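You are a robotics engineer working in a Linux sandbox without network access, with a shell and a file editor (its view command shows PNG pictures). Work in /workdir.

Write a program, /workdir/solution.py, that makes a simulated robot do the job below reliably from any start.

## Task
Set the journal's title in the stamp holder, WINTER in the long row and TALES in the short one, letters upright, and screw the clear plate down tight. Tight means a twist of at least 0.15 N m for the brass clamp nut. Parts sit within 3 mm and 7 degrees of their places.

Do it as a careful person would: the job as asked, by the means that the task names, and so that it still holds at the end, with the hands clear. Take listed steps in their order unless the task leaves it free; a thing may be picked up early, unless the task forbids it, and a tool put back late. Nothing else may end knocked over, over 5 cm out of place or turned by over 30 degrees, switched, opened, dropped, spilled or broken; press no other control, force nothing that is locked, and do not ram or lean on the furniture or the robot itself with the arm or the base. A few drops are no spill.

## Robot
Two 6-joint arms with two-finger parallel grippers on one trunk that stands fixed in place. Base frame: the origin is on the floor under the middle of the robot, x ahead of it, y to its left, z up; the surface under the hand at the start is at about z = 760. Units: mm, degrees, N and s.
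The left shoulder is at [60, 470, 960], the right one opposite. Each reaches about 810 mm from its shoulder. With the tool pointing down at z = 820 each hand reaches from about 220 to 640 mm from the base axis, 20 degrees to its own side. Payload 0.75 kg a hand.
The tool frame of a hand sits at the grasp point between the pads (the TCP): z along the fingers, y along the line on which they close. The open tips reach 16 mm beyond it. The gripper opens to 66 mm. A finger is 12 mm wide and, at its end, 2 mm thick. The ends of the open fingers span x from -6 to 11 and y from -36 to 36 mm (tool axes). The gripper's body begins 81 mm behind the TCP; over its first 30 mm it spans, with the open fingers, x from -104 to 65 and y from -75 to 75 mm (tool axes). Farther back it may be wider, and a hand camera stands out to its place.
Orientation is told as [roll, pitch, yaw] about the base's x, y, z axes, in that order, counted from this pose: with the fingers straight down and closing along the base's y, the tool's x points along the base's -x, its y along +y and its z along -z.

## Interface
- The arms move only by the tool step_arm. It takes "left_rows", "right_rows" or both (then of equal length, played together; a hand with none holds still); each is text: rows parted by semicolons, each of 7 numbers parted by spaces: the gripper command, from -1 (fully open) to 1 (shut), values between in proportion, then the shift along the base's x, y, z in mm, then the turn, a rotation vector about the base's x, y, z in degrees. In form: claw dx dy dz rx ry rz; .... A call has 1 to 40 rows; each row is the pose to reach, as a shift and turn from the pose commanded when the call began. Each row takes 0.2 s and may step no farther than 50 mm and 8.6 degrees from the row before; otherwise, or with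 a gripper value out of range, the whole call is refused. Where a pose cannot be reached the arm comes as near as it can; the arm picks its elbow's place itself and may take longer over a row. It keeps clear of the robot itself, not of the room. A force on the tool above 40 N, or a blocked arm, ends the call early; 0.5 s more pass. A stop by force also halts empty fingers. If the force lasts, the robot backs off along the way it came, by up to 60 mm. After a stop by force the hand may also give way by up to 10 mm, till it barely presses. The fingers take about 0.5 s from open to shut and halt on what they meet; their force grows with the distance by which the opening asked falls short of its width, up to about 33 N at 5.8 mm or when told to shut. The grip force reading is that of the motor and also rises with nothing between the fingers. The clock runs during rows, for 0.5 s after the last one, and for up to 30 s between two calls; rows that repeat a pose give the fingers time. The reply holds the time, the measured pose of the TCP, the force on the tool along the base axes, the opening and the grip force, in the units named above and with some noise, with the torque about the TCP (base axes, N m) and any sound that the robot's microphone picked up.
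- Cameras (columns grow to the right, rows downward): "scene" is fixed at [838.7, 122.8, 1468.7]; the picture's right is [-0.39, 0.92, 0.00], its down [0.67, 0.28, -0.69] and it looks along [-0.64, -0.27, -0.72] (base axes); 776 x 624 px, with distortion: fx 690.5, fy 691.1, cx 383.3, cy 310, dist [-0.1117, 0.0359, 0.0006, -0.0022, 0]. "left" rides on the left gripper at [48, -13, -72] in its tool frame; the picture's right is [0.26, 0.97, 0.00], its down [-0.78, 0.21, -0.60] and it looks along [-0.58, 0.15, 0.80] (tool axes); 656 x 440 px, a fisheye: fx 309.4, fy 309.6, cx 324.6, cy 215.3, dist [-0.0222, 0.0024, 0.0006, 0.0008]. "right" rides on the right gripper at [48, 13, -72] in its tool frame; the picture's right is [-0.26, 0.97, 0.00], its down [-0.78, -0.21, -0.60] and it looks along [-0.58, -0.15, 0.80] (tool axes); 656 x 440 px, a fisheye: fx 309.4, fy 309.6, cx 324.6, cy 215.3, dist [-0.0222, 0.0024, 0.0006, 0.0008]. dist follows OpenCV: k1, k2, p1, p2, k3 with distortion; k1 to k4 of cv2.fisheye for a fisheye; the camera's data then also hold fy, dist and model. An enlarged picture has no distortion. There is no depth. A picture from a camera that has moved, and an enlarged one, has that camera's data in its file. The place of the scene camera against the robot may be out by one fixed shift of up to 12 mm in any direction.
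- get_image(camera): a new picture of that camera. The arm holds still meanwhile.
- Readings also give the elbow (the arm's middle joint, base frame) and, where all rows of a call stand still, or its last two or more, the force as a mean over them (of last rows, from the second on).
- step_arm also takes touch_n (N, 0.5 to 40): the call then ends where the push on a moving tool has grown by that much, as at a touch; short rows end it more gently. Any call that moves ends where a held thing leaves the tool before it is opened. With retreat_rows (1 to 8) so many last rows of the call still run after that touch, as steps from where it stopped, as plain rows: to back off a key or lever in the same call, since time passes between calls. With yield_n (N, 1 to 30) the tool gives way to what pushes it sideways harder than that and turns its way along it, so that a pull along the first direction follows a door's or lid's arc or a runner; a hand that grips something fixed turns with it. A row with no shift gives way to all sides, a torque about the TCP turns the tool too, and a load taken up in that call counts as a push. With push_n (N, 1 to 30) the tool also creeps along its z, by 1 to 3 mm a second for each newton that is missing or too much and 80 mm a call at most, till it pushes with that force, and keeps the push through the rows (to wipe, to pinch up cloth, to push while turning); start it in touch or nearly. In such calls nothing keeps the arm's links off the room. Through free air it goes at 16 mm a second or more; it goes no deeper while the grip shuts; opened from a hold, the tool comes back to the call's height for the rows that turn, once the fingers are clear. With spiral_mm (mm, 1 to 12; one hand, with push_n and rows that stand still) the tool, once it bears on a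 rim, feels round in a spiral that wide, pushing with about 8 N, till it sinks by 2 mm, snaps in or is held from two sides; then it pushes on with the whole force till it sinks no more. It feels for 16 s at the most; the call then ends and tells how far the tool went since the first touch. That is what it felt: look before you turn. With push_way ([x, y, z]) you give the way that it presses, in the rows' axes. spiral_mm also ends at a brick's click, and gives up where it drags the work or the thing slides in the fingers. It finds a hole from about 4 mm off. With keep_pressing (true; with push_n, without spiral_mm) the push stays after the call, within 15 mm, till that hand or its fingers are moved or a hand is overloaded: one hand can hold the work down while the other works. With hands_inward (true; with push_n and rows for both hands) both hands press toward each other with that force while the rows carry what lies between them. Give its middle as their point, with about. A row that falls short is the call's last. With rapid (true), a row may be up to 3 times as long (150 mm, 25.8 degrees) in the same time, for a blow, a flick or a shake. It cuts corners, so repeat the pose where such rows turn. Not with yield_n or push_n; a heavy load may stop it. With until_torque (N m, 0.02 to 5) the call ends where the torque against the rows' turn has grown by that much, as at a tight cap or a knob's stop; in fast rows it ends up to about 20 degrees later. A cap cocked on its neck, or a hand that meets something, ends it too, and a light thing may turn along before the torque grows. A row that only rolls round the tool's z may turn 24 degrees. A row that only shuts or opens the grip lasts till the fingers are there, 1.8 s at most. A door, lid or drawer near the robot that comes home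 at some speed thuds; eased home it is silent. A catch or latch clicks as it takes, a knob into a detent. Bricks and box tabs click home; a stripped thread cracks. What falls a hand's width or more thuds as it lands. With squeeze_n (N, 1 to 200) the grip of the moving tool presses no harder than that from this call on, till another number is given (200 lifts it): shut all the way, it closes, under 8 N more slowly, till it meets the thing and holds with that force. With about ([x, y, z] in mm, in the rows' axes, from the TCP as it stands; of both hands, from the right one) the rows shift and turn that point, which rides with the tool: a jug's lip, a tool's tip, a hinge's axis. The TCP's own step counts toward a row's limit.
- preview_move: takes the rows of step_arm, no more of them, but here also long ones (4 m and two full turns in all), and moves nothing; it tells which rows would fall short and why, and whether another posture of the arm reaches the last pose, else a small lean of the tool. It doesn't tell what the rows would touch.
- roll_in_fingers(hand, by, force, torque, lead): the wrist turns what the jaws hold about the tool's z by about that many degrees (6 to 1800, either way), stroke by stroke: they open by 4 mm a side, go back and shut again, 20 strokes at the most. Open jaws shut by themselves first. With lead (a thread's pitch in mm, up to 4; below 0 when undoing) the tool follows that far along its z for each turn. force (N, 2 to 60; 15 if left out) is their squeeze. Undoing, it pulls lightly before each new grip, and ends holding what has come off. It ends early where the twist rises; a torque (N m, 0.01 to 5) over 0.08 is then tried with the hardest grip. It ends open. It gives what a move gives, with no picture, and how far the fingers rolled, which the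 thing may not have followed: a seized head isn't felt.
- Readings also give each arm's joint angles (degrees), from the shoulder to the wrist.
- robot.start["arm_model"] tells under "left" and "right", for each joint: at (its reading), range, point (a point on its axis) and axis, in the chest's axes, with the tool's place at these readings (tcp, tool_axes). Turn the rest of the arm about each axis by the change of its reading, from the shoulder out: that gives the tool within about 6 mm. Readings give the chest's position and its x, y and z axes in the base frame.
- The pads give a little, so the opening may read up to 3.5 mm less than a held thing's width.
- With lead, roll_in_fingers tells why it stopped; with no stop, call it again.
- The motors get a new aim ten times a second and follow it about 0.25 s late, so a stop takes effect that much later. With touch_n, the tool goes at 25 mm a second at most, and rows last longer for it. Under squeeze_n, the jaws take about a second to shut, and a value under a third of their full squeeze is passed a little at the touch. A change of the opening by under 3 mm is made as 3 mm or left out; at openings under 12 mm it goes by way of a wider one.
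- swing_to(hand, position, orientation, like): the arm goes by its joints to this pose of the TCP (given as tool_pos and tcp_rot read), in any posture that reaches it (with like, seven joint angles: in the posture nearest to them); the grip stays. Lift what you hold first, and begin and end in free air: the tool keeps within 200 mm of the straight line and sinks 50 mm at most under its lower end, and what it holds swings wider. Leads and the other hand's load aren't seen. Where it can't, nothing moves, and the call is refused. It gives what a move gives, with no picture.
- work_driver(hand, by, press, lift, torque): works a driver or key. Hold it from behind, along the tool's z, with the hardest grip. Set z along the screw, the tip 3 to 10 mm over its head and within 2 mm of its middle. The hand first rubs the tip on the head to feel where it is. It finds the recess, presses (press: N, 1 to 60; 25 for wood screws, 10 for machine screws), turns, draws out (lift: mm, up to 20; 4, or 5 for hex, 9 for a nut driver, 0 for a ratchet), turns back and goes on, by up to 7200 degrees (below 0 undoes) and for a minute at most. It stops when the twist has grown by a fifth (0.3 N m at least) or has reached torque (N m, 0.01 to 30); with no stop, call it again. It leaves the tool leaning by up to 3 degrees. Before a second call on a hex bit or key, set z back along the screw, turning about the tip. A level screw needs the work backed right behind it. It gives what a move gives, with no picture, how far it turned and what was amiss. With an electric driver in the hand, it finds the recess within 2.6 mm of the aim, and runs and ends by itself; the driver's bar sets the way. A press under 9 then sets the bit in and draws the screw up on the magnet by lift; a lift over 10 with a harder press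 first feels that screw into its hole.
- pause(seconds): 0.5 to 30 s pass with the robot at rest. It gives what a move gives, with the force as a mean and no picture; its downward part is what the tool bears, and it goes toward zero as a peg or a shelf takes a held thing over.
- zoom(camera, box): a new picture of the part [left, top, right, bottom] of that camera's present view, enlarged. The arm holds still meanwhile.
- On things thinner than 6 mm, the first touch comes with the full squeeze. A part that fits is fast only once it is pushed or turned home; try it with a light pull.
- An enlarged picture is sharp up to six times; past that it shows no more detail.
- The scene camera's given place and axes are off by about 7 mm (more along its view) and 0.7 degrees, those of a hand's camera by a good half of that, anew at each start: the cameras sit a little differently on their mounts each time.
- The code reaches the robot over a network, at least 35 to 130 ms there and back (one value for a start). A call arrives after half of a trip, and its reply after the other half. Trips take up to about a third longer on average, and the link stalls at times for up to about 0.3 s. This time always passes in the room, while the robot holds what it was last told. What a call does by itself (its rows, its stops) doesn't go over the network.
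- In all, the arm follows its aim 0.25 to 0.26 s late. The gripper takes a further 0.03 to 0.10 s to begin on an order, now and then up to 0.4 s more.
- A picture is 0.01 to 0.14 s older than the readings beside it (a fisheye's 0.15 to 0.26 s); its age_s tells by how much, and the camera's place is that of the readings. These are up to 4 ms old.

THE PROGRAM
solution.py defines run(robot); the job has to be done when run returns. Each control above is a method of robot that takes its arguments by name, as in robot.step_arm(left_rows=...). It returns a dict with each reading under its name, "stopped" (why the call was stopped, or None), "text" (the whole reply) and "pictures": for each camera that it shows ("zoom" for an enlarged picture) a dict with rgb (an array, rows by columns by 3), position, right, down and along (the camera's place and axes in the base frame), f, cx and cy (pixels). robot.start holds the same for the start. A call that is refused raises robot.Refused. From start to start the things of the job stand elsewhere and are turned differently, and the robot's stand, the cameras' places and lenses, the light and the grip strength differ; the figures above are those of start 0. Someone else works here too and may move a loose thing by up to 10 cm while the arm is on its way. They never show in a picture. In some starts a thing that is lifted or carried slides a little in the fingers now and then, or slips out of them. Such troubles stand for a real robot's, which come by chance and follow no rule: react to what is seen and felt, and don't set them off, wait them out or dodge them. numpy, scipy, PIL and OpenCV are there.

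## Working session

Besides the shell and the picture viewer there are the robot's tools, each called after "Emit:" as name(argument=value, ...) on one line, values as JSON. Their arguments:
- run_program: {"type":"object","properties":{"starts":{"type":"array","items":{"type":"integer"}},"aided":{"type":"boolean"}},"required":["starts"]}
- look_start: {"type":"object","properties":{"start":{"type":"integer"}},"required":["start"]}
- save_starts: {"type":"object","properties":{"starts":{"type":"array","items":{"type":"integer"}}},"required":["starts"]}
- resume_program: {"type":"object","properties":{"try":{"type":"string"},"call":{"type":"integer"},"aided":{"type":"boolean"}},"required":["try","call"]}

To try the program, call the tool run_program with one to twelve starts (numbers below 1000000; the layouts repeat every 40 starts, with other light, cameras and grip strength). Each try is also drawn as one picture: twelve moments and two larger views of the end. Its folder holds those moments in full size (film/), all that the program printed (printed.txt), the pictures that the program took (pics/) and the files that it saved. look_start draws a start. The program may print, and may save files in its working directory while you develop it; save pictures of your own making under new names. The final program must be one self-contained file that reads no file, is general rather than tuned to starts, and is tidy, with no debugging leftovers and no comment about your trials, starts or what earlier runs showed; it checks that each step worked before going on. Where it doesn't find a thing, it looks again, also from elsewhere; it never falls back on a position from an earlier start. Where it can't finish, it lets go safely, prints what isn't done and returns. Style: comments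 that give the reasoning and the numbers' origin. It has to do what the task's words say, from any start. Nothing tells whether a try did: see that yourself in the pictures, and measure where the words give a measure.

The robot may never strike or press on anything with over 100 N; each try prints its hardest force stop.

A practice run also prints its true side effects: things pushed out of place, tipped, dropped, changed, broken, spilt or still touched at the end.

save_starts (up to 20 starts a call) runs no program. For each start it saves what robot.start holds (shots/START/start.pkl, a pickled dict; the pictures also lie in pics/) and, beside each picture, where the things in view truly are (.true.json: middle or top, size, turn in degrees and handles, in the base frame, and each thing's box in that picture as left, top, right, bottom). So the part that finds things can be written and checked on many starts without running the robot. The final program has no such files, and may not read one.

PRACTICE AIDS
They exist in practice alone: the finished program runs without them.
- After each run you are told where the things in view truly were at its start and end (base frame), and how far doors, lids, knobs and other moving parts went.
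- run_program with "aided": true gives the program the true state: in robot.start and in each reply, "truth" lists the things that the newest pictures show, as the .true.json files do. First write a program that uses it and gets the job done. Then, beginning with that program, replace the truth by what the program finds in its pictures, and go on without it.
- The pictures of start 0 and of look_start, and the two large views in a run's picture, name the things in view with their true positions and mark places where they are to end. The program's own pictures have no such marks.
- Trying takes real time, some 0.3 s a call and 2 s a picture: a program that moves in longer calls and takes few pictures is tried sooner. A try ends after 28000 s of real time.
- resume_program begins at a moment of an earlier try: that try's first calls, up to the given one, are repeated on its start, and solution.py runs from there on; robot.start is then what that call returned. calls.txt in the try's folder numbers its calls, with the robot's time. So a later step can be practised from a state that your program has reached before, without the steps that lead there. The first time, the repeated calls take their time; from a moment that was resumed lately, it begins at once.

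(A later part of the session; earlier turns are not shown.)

```bash
cd /workdir/src; cat e_plan.py; sed -n 1,260p f_job.py
```

```text
# ---------------------------------------------------------------- planning

class Obstacles:
    """Bodies taken as upright boxes that stand on the table.

    A pose that clears them can be reached from straight above.
    """

    def __init__(self, bodies):
        boxes = [cv2.minAreaRect(body[:, :2].astype(np.float32)) for body in bodies]
        self.boxes = [(flat(*middle, body[:, 2].max(), yaw), np.divide(size, 2))
                      for body, (middle, size, yaw) in zip(bodies, boxes)]

    def gaps(self, points):
        gaps = np.full(len(points), 99.0)
        for frame, half in self.boxes:
            x, y, z = ((points - frame[:3, 3]) @ frame[:3, :3]).T
            gaps = np.minimum(gaps, np.maximum(np.maximum(abs(x) - half[0], abs(y) - half[1]), z))
        return gaps

    def clearance(self, tool, opening):
        points = at(tool, hand_points(opening))
        points = points[points[:, 2] < TABLE + STUD_TOP + 15]
        return min(self.gaps(points).min(initial=99), points[:, 2].min(initial=9999) - TABLE)


class Grasp:
    """How a hand holds a thing: the tool's pose in the thing's frame, and the width held."""

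    def __init__(self, tool, width):
        self.tool, self.width, self.opening = tool, width, min(width + 9, WIDE_OPEN)


def pinches(depth, width, sides, leans, above=np.eye(3)):
    """Grasps that far under a thing's top, with the hand turned and leaning about the closing line."""
    return [Grasp(pose((0, 0, -depth), above @ about(2, side) @ about(1, lean) @ FINGERS_DOWN) @ pose(-PINCH), width)
            for side in sides for lean in leans]


# A stamp is pinched 13 mm under its top, so the tips end 11 mm over the holder's rails.
# Only a grip on its front and back leaves room for its neighbours in the row. Leaning
# adds reach, and at 45 degrees the same grip serves a lying and a standing stamp.
# One that lies close to something is taken near its foot, or by its ends.
SIDES, LEVEL = (0, 180, 90, 270), (75, 90, 105, -75, -90, -105)
POCKET_GRASPS = pinches(13, 14, (0, 180), (0, -15, 15, 30))
RAISING_GRASPS = pinches(13, 14, SIDES, [45])
STAMP_GRASPS = (pinches(13, 14, SIDES, (0, -15, 15, -30, 30, 60, 120, -120) + LEVEL) + RAISING_GRASPS
                + pinches(29, 14, SIDES, LEVEL) + pinches(21, 42, (90, 270), (0, -15, 15, -30, 30), about(1, -90)))
PLATE_DEPTH, NUT_DEPTH, FETCHING_DEPTH, STUD_DEPTH = 9.0, 9.5, 8.0, 12.0
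PLATE_GRASPS = pinches(PLATE_DEPTH, 54, (0, 180), (0, 15, -15, 30, -30))
NUT_GRASP, = pinches(NUT_DEPTH, 23.5, [0], [0])
FETCHING_GRASPS = pinches(FETCHING_DEPTH, 23.5, range(0, 360, 30), (0, 15, -15, 30))
STUD_GRASPS = pinches(STUD_DEPTH, 6, range(0, 360, 30), (15, -15, 30, -30))
STROKE = 320.0                      # the last joint's sweep
TIGHT = 0.15                        # N m, from the task


def effort(arm, grasp, frame, obstacles):
    """How awkward a grasp is with the thing at that pose; infinite if it can't be done."""
    tool = frame @ grasp.tool
    lean = arc_of(-tool[2, 2])
    if lean > 47 or not arm.reaches(tool):
        return np.inf
    room = obstacles.clearance(tool, grasp.opening)
    if room < 3:
        return np.inf
    return 0.2 * lean + 1.5 * max(0, 9 - room) + 0.5 * arm.stretch(tool) + 0.1 * grasp.width


def cheapest(options):
    """The least costly of some (cost, ...) tuples, or None if none is possible."""
    best = min(options, key=lambda option: option[0], default=(np.inf,))
    return best if best[0] < np.inf else None


class Planner:
    """Chooses the next move of one stamp, as (cost, arm, grasp, goal pose).

    Only the right arm reaches the holder, and only with the stamp upright and held by
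    its front and back. Other stamps go there by way of free spots on the table.
    """

    def __init__(self, arms, obstacles, table):
        self.arms, self.obstacles, self.table = arms, obstacles, table

    def rests(self, upright):
        """Poses on free table, at the spots that are least out of reach for both arms."""
        points, room = self.table
        points = points[np.minimum(room, self.obstacles.gaps(points)) > (26 if upright else 36)]
        # Nearer than 266 mm the robot's stand is in the way of a turned hand.
        awkward = (np.max([length(points - arm.shoulder) for arm in self.arms], 0)
                   + 3 * np.maximum(0, 266 - points[:, 0]))
        spots = []
        for point in points[np.argsort(awkward)]:
            if len(spots) < 50 and all(length(point - spot) > 30 for spot in spots):
                spots.append(point)
        return [flat(x, y, TABLE + 42, yaw) if upright else lying(x, y, TABLE + 7, yaw)
                for x, y, _ in spots for yaw in range(0, 360, 30)]

    def move(self, frame, goals, onward, grasps=STAMP_GRASPS):
        """The best move from a pose to one of some goals; onward(goal) is the cost from there."""
        later = functools.cache(lambda index: onward(goals[index]))
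        starts = [(effort(arm, grasp, frame, self.obstacles), arm, grasp)
                  for arm in self.arms for grasp in grasps]
        best = (np.inf,)
        for cost, arm, grasp in sorted(starts, key=lambda start: start[0]):
            for index, goal in enumerate(goals):
                # Of equally good goals the first is taken.
                total = cost + 0.01 * index
                if total < best[0]:
                    total += effort(arm, grasp, goal, self.obstacles)
                if total < best[0] and total + later(index) < best[0]:
                    best = total + later(index), arm, grasp, goal
        return cheapest([best])

    def last_move(self, goal):
        """A function that gives the best single move from any pose to that goal."""
        arm = self.arms[1]
        ends = [(effort(arm, grasp, goal, self.obstacles), grasp) for grasp in POCKET_GRASPS]
        return lambda frame: cheapest((cost + effort(arm, grasp, frame, self.obstacles), arm, grasp, goal)
                                      for cost, grasp in ends if cost < np.inf)

    def to_pocket(self, frame, pocket):
        return self.last_move(pocket)(frame)

    def toward_pocket(self, frame, pocket):
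        last = self.last_move(pocket)
        return self.move(frame, self.rests(True), lambda rest: (last(rest) or [np.inf])[0])

    def stand_up(self, frame):
        def taking(rest):
            # Its letter is yet to be read, so either pair of sides may be the one to hold.
            return np.mean([min(30, *(effort(self.arms[1], grasp, rest @ flat(0, 0, 0, yaw), self.obstacles)
                                      for grasp in POCKET_GRASPS)) for yaw in (0, 90)])

        def standing_up(rest):
            return min(effort(arm, grasp, rest, self.obstacles) + 5 * (arm is self.arms[0])
                       for arm in self.arms for grasp in RAISING_GRASPS)

        return self.move(frame, self.rests(True), taking) or self.move(frame, self.rests(False), standing_up)

    def fetch_nut(self, frame):
        rests = [flat(*rest[:2, 3], TABLE + NUT_THICK, yaw_of(rest)) for rest in self.rests(True)]
        return self.move(frame, rests, lambda rest: effort(self.arms[1], NUT_GRASP, rest, self.obstacles),
                         FETCHING_GRASPS)
# ---------------------------------------------------------------- the job

class Stamp:
    def __init__(self, letter, frame):
        self.letter, self.frame = letter, frame

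    def is_at(self, letter, goal):
        """In its pocket a stamp has no play to speak of; caught on the rim it is 14 mm too high."""
        period = 180 if letter in TURNABLE else 360
        return (self.letter == letter and apart(self.frame, goal) < 4.5
                and self.frame[2, 3] < goal[2, 3] + 7
                and abs(wrapped(yaw_of(self.frame) - yaw_of(goal), period)) < 6)

    def stands_in(self, holder):
        return self.letter is not None and within(*at(inverse(holder), self.frame[:3, 3])[:2], 62, 34)


def stamps_in(views):
    return [Stamp(*thing) for thing in merged([found for view in views for found in standing_stamps(view)], 14)]


class Job:
    def __init__(self, robot):
        self.arms = self.left, self.right = Arm(robot, "left"), Arm(robot, "right")
        self.holder = self.home = self.rack = self.plate = self.table = self.working = None
        self.stamps, self.nuts, self.surveys = [], [], 0
        self.covered = False                            # whether the plate is on the holder
        self.load = None                                # the grasp on what is held, and places for it
        self.seated = set()                             # the studs whose nut has met the plate

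    # ------------------------------------------------------------ looking

    def use(self, arm):
        """The arms share the middle of the table, so the idle one keeps to its side."""
        if self.working not in (None, arm):
            self.working.park()
        self.working = arm
        return arm

    def look_at(self, arm, point, distance, heading, box=WIDE):
        """A view of a point, with the heading nearest to that one which can be reached."""
        headings = heading + np.array([0, 30, -30, 60, -60, 90, -90, 120, -120, 150, -150, 180])
        tool = next(arm.vantages(np.asarray(point, float), distance, headings), None)
        if tool is None:
            return []
        self.use(arm).travel(tool)
        return [arm.look(box)]

    def scan(self):
        """Views of all the table within reach, from other places and sides each time."""
        views = []
        for arm in self.arms:
            arm.opening, side = WIDE_OPEN, np.sign(arm.shoulder[1])
            for row, x in enumerate((300, 420, 540)):
                line = np.arange(-560, 270, 160) + 80 * ((row + self.surveys) % 2)
                for y in line[(side * line > -100) & (line < 270)][::(-1) ** row]:
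                    heading = 90 * abs((len(views) + self.surveys) % 6 - 3) - 135
                    views += self.look_at(arm, (x, y, TABLE + 30), 230, heading)
        self.surveys += 1
        return views

    def survey(self):
        """Takes stock of everything afresh."""
        views = self.scan()
        if self.table is None and calibrate(self.arms, views) > 1:
            raise Trouble("the hand cameras' pictures do not agree on the table")
        self.table = open_table(views)
        self.find_stamps(views)
        spotted = spot_holder(views, (430, -170), 230)[0]
        self.find_holder(holder_under(self.stamps), self.holder, spotted, spotted @ flat(0, 0, 0, 180))
        self.plate = None if self.covered else find_plate(views)
        self.nuts = [frame for _, frame in merged([found for view in views for found in nuts_in(view)], 20)
                     if min(apart(frame, self.holder @ pose((x, 0, 0))) for x in (-STUD_X, STUD_X)) > 12]

    def find_stamps(self, views):
        self.stamps = stamps_in(views)
        frames = [stamp.frame for stamp in self.stamps]
        for _, frame in merged([found for view in views for found in lying_stamps(view, frames)], 10):
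            self.stamps.append(Stamp(None, frame))
        # From this far heights are good to a few mm only, so take the nearest that can be.
        for stamp in self.stamps:
            height = stamp.frame[2, 3] - TABLE
            if stamp.letter or height < 12:
                stamp.frame = raised(stamp.frame, min(0, 48 - height) if stamp.letter else 7 - height)
        if self.rack is None and frames:
            self.rack = find_rack(views, frames)

    def find_holder(self, *guesses):
        """Measures the holder from close by, and reads what is set in it."""
        for frame in (guess for guess in guesses if guess is not None):
            self.right.opening = WIDE_OPEN
            views = [view for heading in (0, 90, -90)
                     for view in self.look_at(self.right, at(frame, (0, 0, RAILS + 12)), 165, heading)]
            self.stamps = ([stamp for stamp in self.stamps if not stamp.stands_in(frame)]
                           + [stamp for stamp in stamps_in(views) if stamp.stands_in(frame)])
            found = fit_holder(views, frame, 4, self.title_in(frame), [])
            if found is not None:
                self.holder, self.covered = found, is_covered(views, found)
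                return
        raise Trouble("the stamp holder was not found")

    def title_in(self, holder):
        """The part of the title that is set, if the holder has that pose."""
        return [(letter, x, y) for letter, x, y in TITLE if self.covered or any(
            stamp.letter == letter and apart(holder @ pose((x, y, 0)), stamp.frame) < 6 for stamp in self.stamps)]

    def follow_holder(self, views, covers=()):
        """Brings the holder's pose up to date, as it gives way a little to every touch."""
        found = fit_holder(views, self.holder, 3, self.title_in(self.holder), covers)
        if found is None:
            raise Trouble("the holder is not where it was")
        self.holder = found

    def obstacles(self, *others):
        """Everything known on the table, but for the things at those poses."""
        things = ([(stamp.frame, STAMP) for stamp in self.stamps] + [(nut, NUT) for nut in self.nuts]
                  + [(self.holder, part) for part in HOLDER] + [(self.rack, RACK), (self.plate, PLATE)])
        return Obstacles([at(frame, body) for frame, body in things
                          if frame is not None and not any(frame is other for other in others)])

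    # ------------------------------------------------------------ handling

    def reach_down(self, arm, goal, depth):
        """Brings the open fingers down round a thing, whose top the tips pass by that depth."""
        arm.settle(raised(goal, depth + 8), tolerance=1.2)
        # A stretched arm may bounce as if it had met something, but seldom twice.
        if arm.lower(goal, 6) > 4 and arm.lower(goal, 3) > 4:
            raise Trouble("the fingers met something on their way down")

    def grip_on(self, arm, frame, grasp, depth):
        arm.grip(grasp.opening)
        self.reach_down(arm, frame @ grasp.tool, depth)
        self.shut(arm, grasp)

    def shut(self, arm, grasp):
        arm.grip(0)
        # The pads give, so the opening reads up to 3.5 mm short.
        if not -3.5 < arm.width - grasp.width < 2:
            raise Trouble(f"the fingers shut to {arm.width:.0f} mm, not to {grasp.width:.0f}")

    def take(self, arm, frame, grasp, depth, rests):
        """Picks up a thing and returns its pose in the hand; rests are places for it in need."""
        self.grip_on(arm, frame, grasp, depth)
        along = at(inverse(arm.tool) @ frame @ grasp.tool, PINCH) - PINCH
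        self.load = grasp, rests
        arm.glide((raised(arm.aim, 22), 4))
        return pose(along * (1, 0, 1)) @ inverse(grasp.tool)

    def let_go(self, arm, opening):
        arm.grip(opening)
        self.load = None
        arm.glide((raised(arm.aim, 18), 4), (raised(arm.aim, 36), 8))

    def draw_holder(self):
        """Draws the holder nearer by a stud if an upright hand can't work that stud's nut.

        The holder follows by about half the stud's way and turns by 0.4 degrees a mm,
        so 50 mm keep it well inside the task's 5 cm and 30 degrees.
        """
        arm = self.right
        stud = max((self.holder @ pose((x, 0, STUD_TOP)) for x in (-STUD_X, STUD_X)),
                   key=lambda stud: length(stud[:3, 3] - arm.shoulder))
        inward = (arm.shoulder - stud[:3, 3]) * (1, 1, 0)
        if self.home is not None or length(inward) < UPRIGHT_REACH + 5:
            return
        across = self.holder[:3, 1] * (self.holder[:3, 1] @ inward)
        way = pose(min(length(inward) - UPRIGHT_REACH, 50) * unit(inward + 0.5 * across))
        obstacles = self.obstacles(self.holder)
        swept = at(way @ self.holder, filled(HOLDER[0], 8))
        if any(Obstacles([at(stamp.frame, STAMP)]).gaps(swept).min() < 5
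               for stamp in self.stamps if not stamp.stands_in(self.holder)):
            return
        choice = cheapest((effort(arm, grasp, stud, obstacles) + effort(arm, grasp, way @ stud, obstacles), grasp)
                          for grasp in STUD_GRASPS)
        if choice is None:
            raise Trouble("the holder is out of reach")
        grasp = choice[1]
        self.use(arm).travel(raised(stud @ grasp.tool, 40))
        self.grip_on(arm, stud, grasp, STUD_DEPTH)
        self.home, self.holder = self.holder, None
        arm.glide((way @ arm.aim, 2))
        self.let_go(arm, grasp.opening + 8)
        self.survey()
        NOTE("drawn", way, inverse(self.home) @ self.holder)

    # ------------------------------------------------------------ the letters

    def pockets(self):
        return [(letter, self.holder @ pose((x, y, TYPE_HIGH))) for letter, x, y in TITLE]

    def next_move(self):
        """The simplest move that brings the title on, as (stamp, move); None when it is set."""
        pockets = self.pockets()
        loose = [stamp for stamp in self.stamps if not any(stamp.is_at(*pocket) for pocket in pockets)]
        empty = [pocket for pocket in pockets if not any(stamp.is_at(*pocket) for stamp in self.stamps)]
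        if not empty:
            return None
        wanted = [(stamp, goal) for letter, goal in empty for stamp in loose if stamp.letter == letter]

        def planner(stamp):
            return Planner(self.arms, self.obstacles(stamp.frame), self.table)

        def is_free(goal, stamp):
            return self.obstacles(stamp.frame, self.holder).gaps(at(goal, [(0, 0, -30)]))[0] > 7

        for stamp, move in itertools.chain(
                ((stamp, planner(stamp).to_pocket(stamp.frame, goal)) for stamp, goal in wanted if is_free(goal, stamp)),
                ((stamp, planner(stamp).toward_pocket(stamp.frame, goal)) for stamp, goal in wanted
                 if not planner(stamp).to_pocket(stamp.frame, goal) or apart(stamp.frame, self.holder) < 70),
                ((stamp, planner(stamp).stand_up(stamp.frame)) for stamp in loose if stamp.letter is None)):
            if move:
                return stamp, move
        raise Trouble("no stamp was found, or could be reached, for " + " ".join(letter for letter, _ in empty))

    def sight(self, stamp, arm, near):
        """Brings up to date the pose of a stamp that should be near a pose.

        The hand looks from where it is, unless the stamp is lying, then from two other sides.
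        """
        others = [other.frame for other in self.stamps if other is not stamp and other.letter]
        heading = yaw_of(arm.aim) + 180
        for turned in (0, 120) if is_lying(near) else (None, 0, 120):
            middle = middle_of(near) if is_lying(near) else near[:3, 3]
            for view in [arm.look(CLOSE)] if turned is None else self.look_at(arm, middle, 160, heading + turned, CLOSE):
                for letter, frame, _ in lying_stamps(view, others) if is_lying(near) else standing_stamps(view):
                    if apart(frame, near) < 9:
                        stamp.letter, stamp.frame = letter, frame
                        return
        raise Trouble(f"a stamp ({stamp.letter or 'lying'}) is not where it should be")

    def move_stamp(self, stamp, arm, grasp, goal):
        letter, planned = stamp.letter, stamp.frame
        hover = raised(planned @ grasp.tool, 65 if is_lying(planned) else 42)
        self.use(arm).opening = 50
        arm.travel(hover)
        self.sight(stamp, arm, planned)
        if arm.aim is not hover:
            arm.travel(hover)
        if letter and letter in TURNABLE and abs(wrapped(yaw_of(stamp.frame) - yaw_of(planned))) > 90:
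            stamp.frame = stamp.frame @ flat(0, 0, 0, 180)
        if stamp.letter != letter or length(turn_of(planned[:3, :3].T @ stamp.frame[:3, :3])) > 8:
            return
        self.stamps.remove(stamp)
        planner = Planner(self.arms, self.obstacles(), self.table)
        held = self.take(arm, stamp.frame, grasp, 13, planner.rests(not is_lying(planned)) + [stamp.frame])
        if apart(goal, self.holder) < 60:
            goal = self.insert(arm, held, inverse(self.holder) @ goal)
        else:
            self.set_down(arm, held, goal, not is_lying(goal))
        self.let_go(arm, grasp.opening)
        stamp.frame = goal
        self.stamps.append(stamp)
        if not is_lying(goal):
            self.sight(stamp, arm, goal)

    def in_hand(self, view, held):
        frame = held_stamp(view, view.tool @ held)
        if frame is None:
            raise Trouble("the stamp's label is not to be seen in the fingers")
        return inverse(view.tool) @ frame
```

```bash
cd /workdir/src; sed -n 261,600p f_job.py; cat ../dev/h.py ../dev/full.py
```

```text
    def set_down(self, arm, held, rest, labelled):
        """Puts the held thing on the table; a label on its top tells if it has slid in the fingers."""
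        # A touch too high up may mean that it has slid since it was looked at.
        for _ in range(2):
            arm.travel(raised(rest @ inverse(held), 30))
            if labelled:
                # A hand that leans back sees the label too much aslant; touch has to do then.
                with contextlib.suppress(Trouble):
                    held = self.in_hand(arm.look(CLOSE), held)
            goal = rest @ inverse(held)
            arm.glide((raised(goal, 22), 4), (raised(goal, 12), 4))
            if arm.lower(raised(goal, -10), 3) < 17:
                return
        raise Trouble("the hand or its load met something above the table")

    def insert(self, arm, held, place):
        """Puts the held stamp down to the floor of a pocket; returns the pocket's pose."""
        for _ in range(4):
            # From here the foot clears the set stamps by 16 mm, even if it has slid.
            arm.travel(raised(self.holder @ place @ inverse(held), 58))
            view = arm.look(CLOSE)
            held = self.in_hand(view, held)
            NOTE("held", held)
            self.follow_holder([view], [at(view.tool @ held, STAMP)])
            goal, foot = self.holder @ place @ inverse(held), at(held, (0, 0, -42))
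            # The gap to a neighbour is 3 mm; the pocket's rim is RAILS - FLOOR above the goal.
            arm.settle(raised(goal, 49), foot, 1.5)
            if arm.lower(raised(goal, RAILS - FLOOR + 12), 7) < 3:
                arm.settle(raised(goal, RAILS - FLOOR + 6), foot)
                left = arm.lower(goal)
                # The rubber foot is narrower than the wood, which may catch on the rim.
                for radius in (1.5, 2.2, 3):
                    if 4 < left < RAILS - FLOOR - 2.5:
                        arm.stir(radius)
                        left = arm.lower(goal)
                        NOTE("stir", radius, left)
                if left < 6:
                    return self.holder @ place
            arm.glide((raised(arm.aim, 20), 4))
        raise Trouble("a stamp does not go into its pocket")

    def set_letters(self):
        for _ in range(60):
            step = self.next_move()
            if step is None:
                self.find_holder(self.holder)
                step = self.next_move()
            if step is None:
                return
            stamp, (_, arm, grasp, goal) = step
            self.move_stamp(stamp, arm, grasp, goal)
        raise Trouble("the stamps do not stay where they are put")

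    # ------------------------------------------------------------ the plate

    def plate_near(self, views, near):
        frame, share, count = fit(views, near, plate_edges, (4, 4, 4, 0.1, 0.1, 3), (6, 3, 1.5, 0.7))
        NOTE("plate", share, count, inverse(near) @ frame)
        if share < 0.55 or count < 40:
            raise Trouble("the clear plate is not where it should be")
        return frame

    def take_plate(self, place):
        """Picks the plate up so that it can be put in that place; returns its pose in the hand."""
        arm = self.right
        arm.opening = WIDE_OPEN
        if self.plate is None:
            raise Trouble("the clear plate was not found")
        views = [view for x in (-60, 60) for heading in (-90, 90)
                 for view in self.look_at(arm, at(self.plate, (x, 0, 0)), 150, heading)]
        self.plate = self.plate_near(views, self.plate)
        # The tips pass under the plate if it lies on its ribs; on the table they must stay higher.
        higher, obstacles = max(0, TABLE + 1 + PLATE_DEPTH - self.plate[2, 3]), self.obstacles(self.plate)
        choice = cheapest((effort(arm, grasp, raised(plate, higher + 3), obstacles)
                           + effort(arm, grasp, place, Obstacles([])), grasp, plate)
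                          for grasp in PLATE_GRASPS for plate in (self.plate, self.plate @ flat(0, 0, 0, 180)))
        if choice is None:
            raise Trouble("the clear plate is out of reach")
        _, grasp, plate = choice
        arm.opening = grasp.opening
        arm.travel(raised(plate @ grasp.tool, 45))
        self.plate_near([arm.look(BEHIND)], plate)
        self.plate = None
        return self.take(arm, raised(plate, higher), grasp, PLATE_DEPTH, [raised(plate, higher)]) @ pose((0, 0, -higher))

    def lay_plate(self):
        arm, place = self.right, pose((0, 0, PLATE_HIGH))
        held = self.take_plate(self.holder @ place)
        for _ in range(3):
            arm.travel(raised(self.holder @ place @ inverse(held), 40))
            view = arm.look(BEHIND)
            # If it is not to be seen, touch has to tell whether it has slid in the fingers.
            seen = held_plate(view, view.tool @ held)
            held = held if seen is None else inverse(view.tool) @ seen
            self.follow_holder([arm.look(WIDE)])
            goal = self.holder @ place @ inverse(held)
            # The studs stand 17.5 mm over the stamps, and the plate's holes leave 2 mm round them.
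            arm.settle(raised(goal, 27), held[:3, 3], 0.7, 0.3)
            left = arm.lower(goal)
            for radius in (2, 3.5):
                if left > 3:
                    arm.stir(radius)
                    left = arm.lower(goal)
            NOTE("plate left", left)
            # With one end on a stud it would be 7 mm too high.
            if left < 6:
                break
            arm.glide((raised(arm.aim, 20), 4))
        else:
            raise Trouble("the clear plate does not go over the studs")
        self.let_go(arm, WIDE_OPEN)
        self.find_holder(self.holder)
        if not self.covered:
            raise Trouble("the clear plate is not on the holder")

    # ------------------------------------------------------------ the nuts

    def nut_near(self, view, near, within=6):
        """The nut that a view shows near a pose; it is given the same turn."""
        view = view.unmasked()
        fits = [fit([view], guess, nut_edges, (6, 6, 8, 0.1, 0.1, 0.1), (4, 2, 1, 0.6))
                for guess in [near] + [frame for _, frame, _ in nuts_in(view)]]
        for frame, share, _ in sorted(fits, key=lambda result: -result[1]):
            if share > 0.55 and length(frame[:3, 3] - near[:3, 3]) < within:
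                NOTE("nut", share, frame[:3, 3] - near[:3, 3])
                return pose(frame[:3, 3], near[:3, :3])
        raise Trouble("a nut is not where it should be")

    def over_stud(self, x):
        """The place of a nut that is down on its stud, turned so that the hand's camera sees the title."""
        places = [self.holder @ flat(x, 0, NUT_HIGH, 90 - 90 * np.sign(x) + yaw) for yaw in (0, 30, -30, 60, -60)]
        place = next((place for place in places if self.right.reaches(place @ NUT_GRASP.tool)), None)
        if place is None:
            raise Trouble("a stud is out of reach")
        return place

    def take_nut(self, arm, nut, frame, grasp, depth):
        """Picks up a loose nut, taken as turned like that frame; returns its pose in the hand."""
        self.use(arm).opening = 50
        arm.travel(raised(frame @ grasp.tool, 36))
        frame = self.nut_near(arm.look(CLOSE), frame, 15)
        self.nuts = [other for other in self.nuts if other is not nut]
        return self.take(arm, frame, grasp, depth, [frame])

    def nearest_nut(self):
        """The loose nut that is easiest for the right hand upright, as (cost, nut, its pose turned to suit)."""
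        return cheapest((effort(self.right, NUT_GRASP, turned, self.obstacles(nut)) + 0.01 * abs(yaw), nut, turned)
                        for nut in self.nuts for yaw in range(-180, 180, 30) for turned in [flat(*nut[:3, 3], yaw)])

    def fetch_nut(self):
        """Brings a nut that only the left hand or a leaning one can reach to a spot nearer by."""
        for nut in self.nuts:
            move = Planner(self.arms, self.obstacles(nut), self.table).fetch_nut(nut)
            if move:
                _, arm, grasp, rest = move
                self.set_down(arm, self.take_nut(arm, nut, nut, grasp, FETCHING_DEPTH), rest, False)
                self.let_go(arm, grasp.opening)
                self.nuts.append(rest)
                return

    def fit_nut(self, x):
        """Puts a loose nut on the stud at x."""
        if self.nearest_nut() is None:
            self.fetch_nut()
        choice, arm = self.nearest_nut(), self.right
        if choice is None:
            raise Trouble("no nut was found, or could be reached")
        held = self.take_nut(arm, *choice[1:], NUT_GRASP, NUT_DEPTH)
        for _ in range(3):
            # A little inward of the stud more of the title is in view.
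            inward = pose(-0.4 * x * self.holder[:3, 0])
            arm.travel(raised(inward @ self.over_stud(x) @ inverse(held), 45))
            view = arm.look(WIDE)
            held = inverse(view.tool) @ self.nut_near(view, view.tool @ held, 10)
            self.follow_holder([view], [at(view.tool @ held, NUT)])
            goal = self.over_stud(x) @ inverse(held)
            arm.travel(raised(goal, 45))
            arm.settle(raised(goal, 20), held[:3, 3], 0.7)
            # The nut comes to rest on the thread 6.3 mm over its place, on the stud's tip at 11.5.
            left = arm.lower(raised(goal, 3.5), 3) + 3.5
            if left > 9:
                arm.stir(2)
                left = arm.lower(raised(goal, 3.5), 3) + 3.5
            NOTE("nut left", left)
            if left < 9:
                self.let_go(arm, NUT_GRASP.opening + 8)
                return
            arm.glide((raised(arm.aim, 20), 4))
        raise Trouble("a nut does not go onto its stud")

    def centre_on(self, nut, x):
        """Winds the hand back for a stroke and centres it on the nut at stud x; returns the nut's pose."""
        arm = self.right
        arm.grip(NUT_GRASP.opening + 12)
        arm.twist(-STROKE / 2, 20)
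        nut = self.nut_near(arm.look(CLOSE), flat(*nut[:3, 3], yaw_of(arm.aim) + 180))
        # Each stroke drags this end of the holder by a millimetre, round a point near the other.
        dx, dy, _ = (nut[:3, 3] - at(self.holder, (-0.65 * x, 0, 0))) * np.sign(x)
        self.holder = flat(*nut[:2, 3], self.holder[2, 3], angle_of(dy, dx)) @ pose((-x, 0, 0))
        goal = nut @ NUT_GRASP.tool
        arm.renew_command()
        arm.settle(goal, PINCH, 0.8, 5)
        arm.lower(raised(goal, 0.5), 2)
        return nut

    def stroke(self, x, angle, gap):
        """Turns the nut at x on by up to that angle; returns the angle turned, and whether it is tight."""
        arm = self.right
        self.shut(arm, NUT_GRASP)
        if gap > 4.5:
            # A light push, so that the thread takes. A stretched arm floats up by as much
            # as 7 mm while it circles, which would lift a loose nut off.
            arm.glide((raised(arm.aim, -3 - 0.4 * arm.stretch(arm.aim)), 4))
        # The fingers slip at 0.011 N m for each newton of their grip, which is 20 N or more.
        aim = np.clip(0.009 * arm.reply["right_finger_force"], TIGHT + 0.05, TIGHT + 0.1)
        turned, tight, twists, narrowest, start = 0, False, [], arm.width, arm.tool @ pose(PINCH)
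        while turned < angle and not tight:
            # A free nut takes up to 0.1 N m; on the plate that grows by up to 0.004 a degree.
            step = min(105 if gap > 3 else 5 if x in self.seated else 20, angle - turned)
            arm.roll(step)
            turned, narrowest = turned + step, min(narrowest, arm.width)
            twists.append(arm.torque)
            if arm.torque > 0.115 and gap <= 3:
                self.seated.add(x)
            # Single readings scatter by 0.03 N m, so three are averaged. One will do if the
            # fingers then slip: the corners of the nut's twelve facets push them 0.8 mm apart.
            slipped = arm.width > narrowest + 0.5 and max(twists[-4:]) > TIGHT + 0.025
            tight = slipped or sum(twists[-3:]) / 3 > aim
            # Fingers that slip also roll off sideways, and would drag the holder along.
            if apart(arm.tool @ pose(PINCH), start) > (3 if x in self.seated else 4.5):
                break
        NOTE("stroke", turned, max(twists), aim, apart(arm.tool @ pose(PINCH), start), slipped, tight, twists)
        arm.twist(arm.joints[5], 8)
        return turned, tight

    def nut_on(self, x):
        """Looks at the stud at x; returns the pose of the nut on it, or None."""
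        arm = self.use(self.right)
        arm.opening = 50
        arm.travel(raised(self.over_stud(x) @ NUT_GRASP.tool, 40))
        with contextlib.suppress(Trouble):
            return self.nut_near(arm.look(CLOSE), raised(self.over_stud(x), 3), 10)
        return None

    def screw(self, x, spare=None):
        """Screws a nut down at x: tight, or till a spare gap is left under it."""
        arm, nut = self.right, self.nut_on(x)
        if nut is None:
            self.fit_nut(x)
            nut = self.nut_on(x)
        if nut is None:
            raise Trouble("a nut did not stay on its stud")
        arm.grip(NUT_GRASP.opening)
        self.reach_down(arm, nut @ NUT_GRASP.tool, NUT_DEPTH)
        for _ in range(18):
            nut = self.centre_on(nut, x)
            gap = nut[2, 3] - self.holder[2, 3] - NUT_HIGH
            NOTE("gap", gap)
            if spare is not None and gap < spare + 0.25:
                break
            turned, tight = self.stroke(x, STROKE if spare is None else min(STROKE, 360 * (gap - spare) / LEAD), gap)
            nut = raised(nut, -LEAD * turned / 360)
            if tight and gap - LEAD * turned / 360 > 3:
                raise Trouble("a nut is stiff before it is down on the plate")
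            if tight:
                break
        else:
            raise Trouble("a nut does not get tight")
        self.let_go(arm, NUT_GRASP.opening + 8)

    def clamp(self):
        """The studs stand beyond the stamps, so one nut alone would tip the plate: the first
        stops just short of it. Then both are tightened, and the other is tried once more."""
        self.screw(STUD_X, spare=1.0)
        for x in (-STUD_X, STUD_X, -STUD_X):
            self.screw(x)

    # ------------------------------------------------------------ the whole

    def withdraw(self):
        """Puts down what is in the hand, and takes the hand up out of the way."""
        arm = self.working
        if self.load is not None and arm.width > 8:
            grasp, rests = self.load
            goal = min(rests, key=lambda rest: effort(arm, grasp, rest, self.obstacles())) @ grasp.tool
            arm.travel(raised(goal, 30))
            arm.lower(raised(goal, -10), 3)
        self.let_go(arm, min(arm.width + 9, WIDE_OPEN))
        arm.travel(overhead(arm.aim))

    def attempt(self):
        """Takes stock and does what is left to do."""
        for arm in self.arms:
            if arm.command is None:
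                self.use(arm).anchor()
        self.survey()
        if not self.covered:
            self.draw_holder()
            self.set_letters()
            # Again, in case a stamp stood in its way.
            self.draw_holder()
            self.lay_plate()
        self.clamp()

    def left_to_do(self):
        if self.covered:
            return "screwing the plate down"
        return "setting the title, and screwing the plate down"


def run(robot):
    job, troubles, done = Job(robot), [], False
    # After a trouble the job is taken up from a fresh look, unless that has stopped helping.
    while not done and len(troubles) < 16 and not (len(troubles) > 3 and len(set(troubles[-4:])) == 1):
        try:
            job.attempt()
            done = True
        except (Trouble, robot.Refused) as trouble:
            print(f"Trouble: {trouble}.")
            NOTE("trouble", str(trouble))
            troubles.append(str(trouble))
            with contextlib.suppress(Trouble, robot.Refused):
                job.withdraw()
    with contextlib.suppress(Trouble, robot.Refused):
        job.working.park()
    print("The title is set and clamped." if done else f"Not done: {job.left_to_do()}.")
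import pickle,traceback,time,sys
np.set_printoptions(precision=2,suppress=True,linewidth=200)
D=dict(views=[],log=[],calls=[]);TAG=['']
def _who():
    f=sys._getframe(2);o=[]
    while f and len(o)<6:
        if f.f_code.co_filename==_who.__code__.co_filename and f.f_code.co_name not in('g','look','<listcomp>','<genexpr>','send','run','look_at'): o.append(f.f_code.co_name)
        f=f.f_back
    return o
class Proxy:
    def __init__(s,r,n=0): s.r=r;s.start=r.start;s.Refused=r.Refused;s.n=n
    def __getattr__(s,k):
        f=getattr(s.r,k)
        def g(**a):
            r=f(**a);s.n+=1
            if k=='zoom': s.pic=r['pictures']['zoom']
            D['calls'].append((s.n,k,{x:y for x,y in r.items() if x not in('pictures','text','truth')},r['text'] if k not in('step_arm','zoom','pause') or r.get('stopped') or len(r)>20 else '',r.get('truth') if k=='zoom' else None,_who(),{a_.side:a_.aim for a_ in ARMS},{a_.side:(a_.trim.copy(),a_.command) for a_ in ARMS}));return r
        return g
ARMS=[]
_look=Arm.look
def look(a,box=WIDE):
    v=_look(a,box);w=_who();D['views'].append(dict(f=v.f,cx=v.centre[0],cy=v.centre[1],side=a.side,joints=v.joints,width=v.width,tag=w[0] if w else '',extra=dict(call=a.robot.n,who=w)));return v
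Arm.look=look
def log(*a): D['log'].append((ARMS[0].robot.n if ARMS else 0,)+a)
NOTE=log
def save(arms):
    import resource;D['rss']=resource.getrusage(0).ru_maxrss/1e3;D['cpu']=time.process_time()
    D['cal']={a.side:(a.errors,a.mount) for a in arms};D['cast']={a.side:a.cast for a in arms};pickle.dump(D,open('log.pkl','wb'))
def _state(o): return {k:v for k,v in vars(o).items() if k not in('robot','arms','left','right','working','stamps','load')}
def snap(job,name):
    D.setdefault('snaps',{})[name]=copy.deepcopy(dict(n=job.left.robot.n,job=_state(job),arms=[_state(a) for a in job.arms],working=job.working and job.working.side,stamps=[vars(s) for s in job.stamps]))
def begin(robot,resume=None):
    """resume=(run folder, snap name)"""
    if resume:
        E=pickle.load(open(f'/workdir/runs/{resume[0]}/log.pkl','rb'));S=E['snaps'][resume[1]];D['start']=E['start']
        p=Proxy(robot,S['n']);p.start=E['start'];job=Job(p);vars(job).update(S['job'])
        for a,s in zip(job.arms,S['arms']): vars(a).update(s);a.read(robot.start);a.cast=np.r_[a.cast[:4],4*a.cast[2]]
        job.working={'left':job.left,'right':job.right,None:None}[S['working']];job.stamps=[]
        for s in S['stamps']: job.stamps.append(Stamp(None,None));vars(job.stamps[-1]).update(s)
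    else:
        D['start']={k:v for k,v in robot.start.items() if k!='pictures'};job=Job(Proxy(robot))
    ARMS[:]=job.arms;return job
_ms=Job.move_stamp
def move_stamp(job,stamp,arm,grasp,goal):
    snap(job,job.left.robot.n);log('move',stamp.letter,arm.side,stamp.frame,grasp.tool,goal);_ms(job,stamp,arm,grasp,goal);log('moved',stamp.letter,stamp.frame,goal)
Job.move_stamp=move_stamp
def _snapped(name):
    f=getattr(Job,name)
    def g(job,*a,**k):
        snap(job,job.left.robot.n);log('begin',name,*a,job.left.reply['time'],job.right.reply['time']);return f(job,*a,**k)
    setattr(Job,name,g)
for _n in('draw_holder','survey','lay_plate','fit_nut','screw','withdraw'): _snapped(_n)
_run,_Job=run,Job
def run(robot):
    global Job
    job=begin(robot);Job=lambda r:job
    try: _run(robot)
    except Exception: print(traceback.format_exc()[-700:])
    finally: save(job.arms)
```

```bash
cd /workdir/src; cp -r /workdir/src /workdir/dev/src_034; cat ../dev/ed.py; awk 'length>112 && !/NOTE\(/ {print FILENAME":"FNR": "length}' *.py | tr '\n' ';'; python3 -c "import pyflakes" ; python3 -c "import pycodestyle"; python3 --version
```

```text
import os
os.chdir('/workdir')
def sub(f,a,b):
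    f=[x for x in __import__('glob').glob(f'src/{f}*.py')][0] if '/' not in f else f
    s=open(f).read();assert s.count(a)==1,(f,a,s.count(a));open(f,'w').write(s.replace(a,b))
def between(f,a,b,new):
    """replace from a up to (not including) b; b=None: to the end"""
    f=[x for x in __import__('glob').glob(f'src/{f}*.py')][0] if '/' not in f else f
    s=open(f).read();assert s.count(a)==1,(f,a,s.count(a));i=s.index(a);j=len(s) if b is None else s.index(b,i+1);open(f,'w').write(s[:i]+new+s[j:])
c2_holder.py:53: 115;c2_holder.py:54: 118;c2_holder.py:59: 117;c2_holder.py:66: 125;c3_parts.py:54: 117;c3_parts.py:88: 113;d_arm.py:254: 114;e_plan.py:36: 117;e_plan.py:48: 115;f_job.py:105: 114;f_job.py:173: 114;f_job.py:207: 121;f_job.py:224: 121;f_job.py:345: 121;f_job.py:392: 114;f_job.py:408: 115;f_job.py:409: 116;f_job.py:522: 117;Python 3.13.15Traceback (most recent call last):
  File "<string>", line 1, in <module>
    import pyflakes
ModuleNotFoundError: No module named 'pyflakes'
Traceback (most recent call last):
  File "<string>", line 1, in <module>
    import pycodestyle
ModuleNotFoundError: No module named 'pycodestyle'
```

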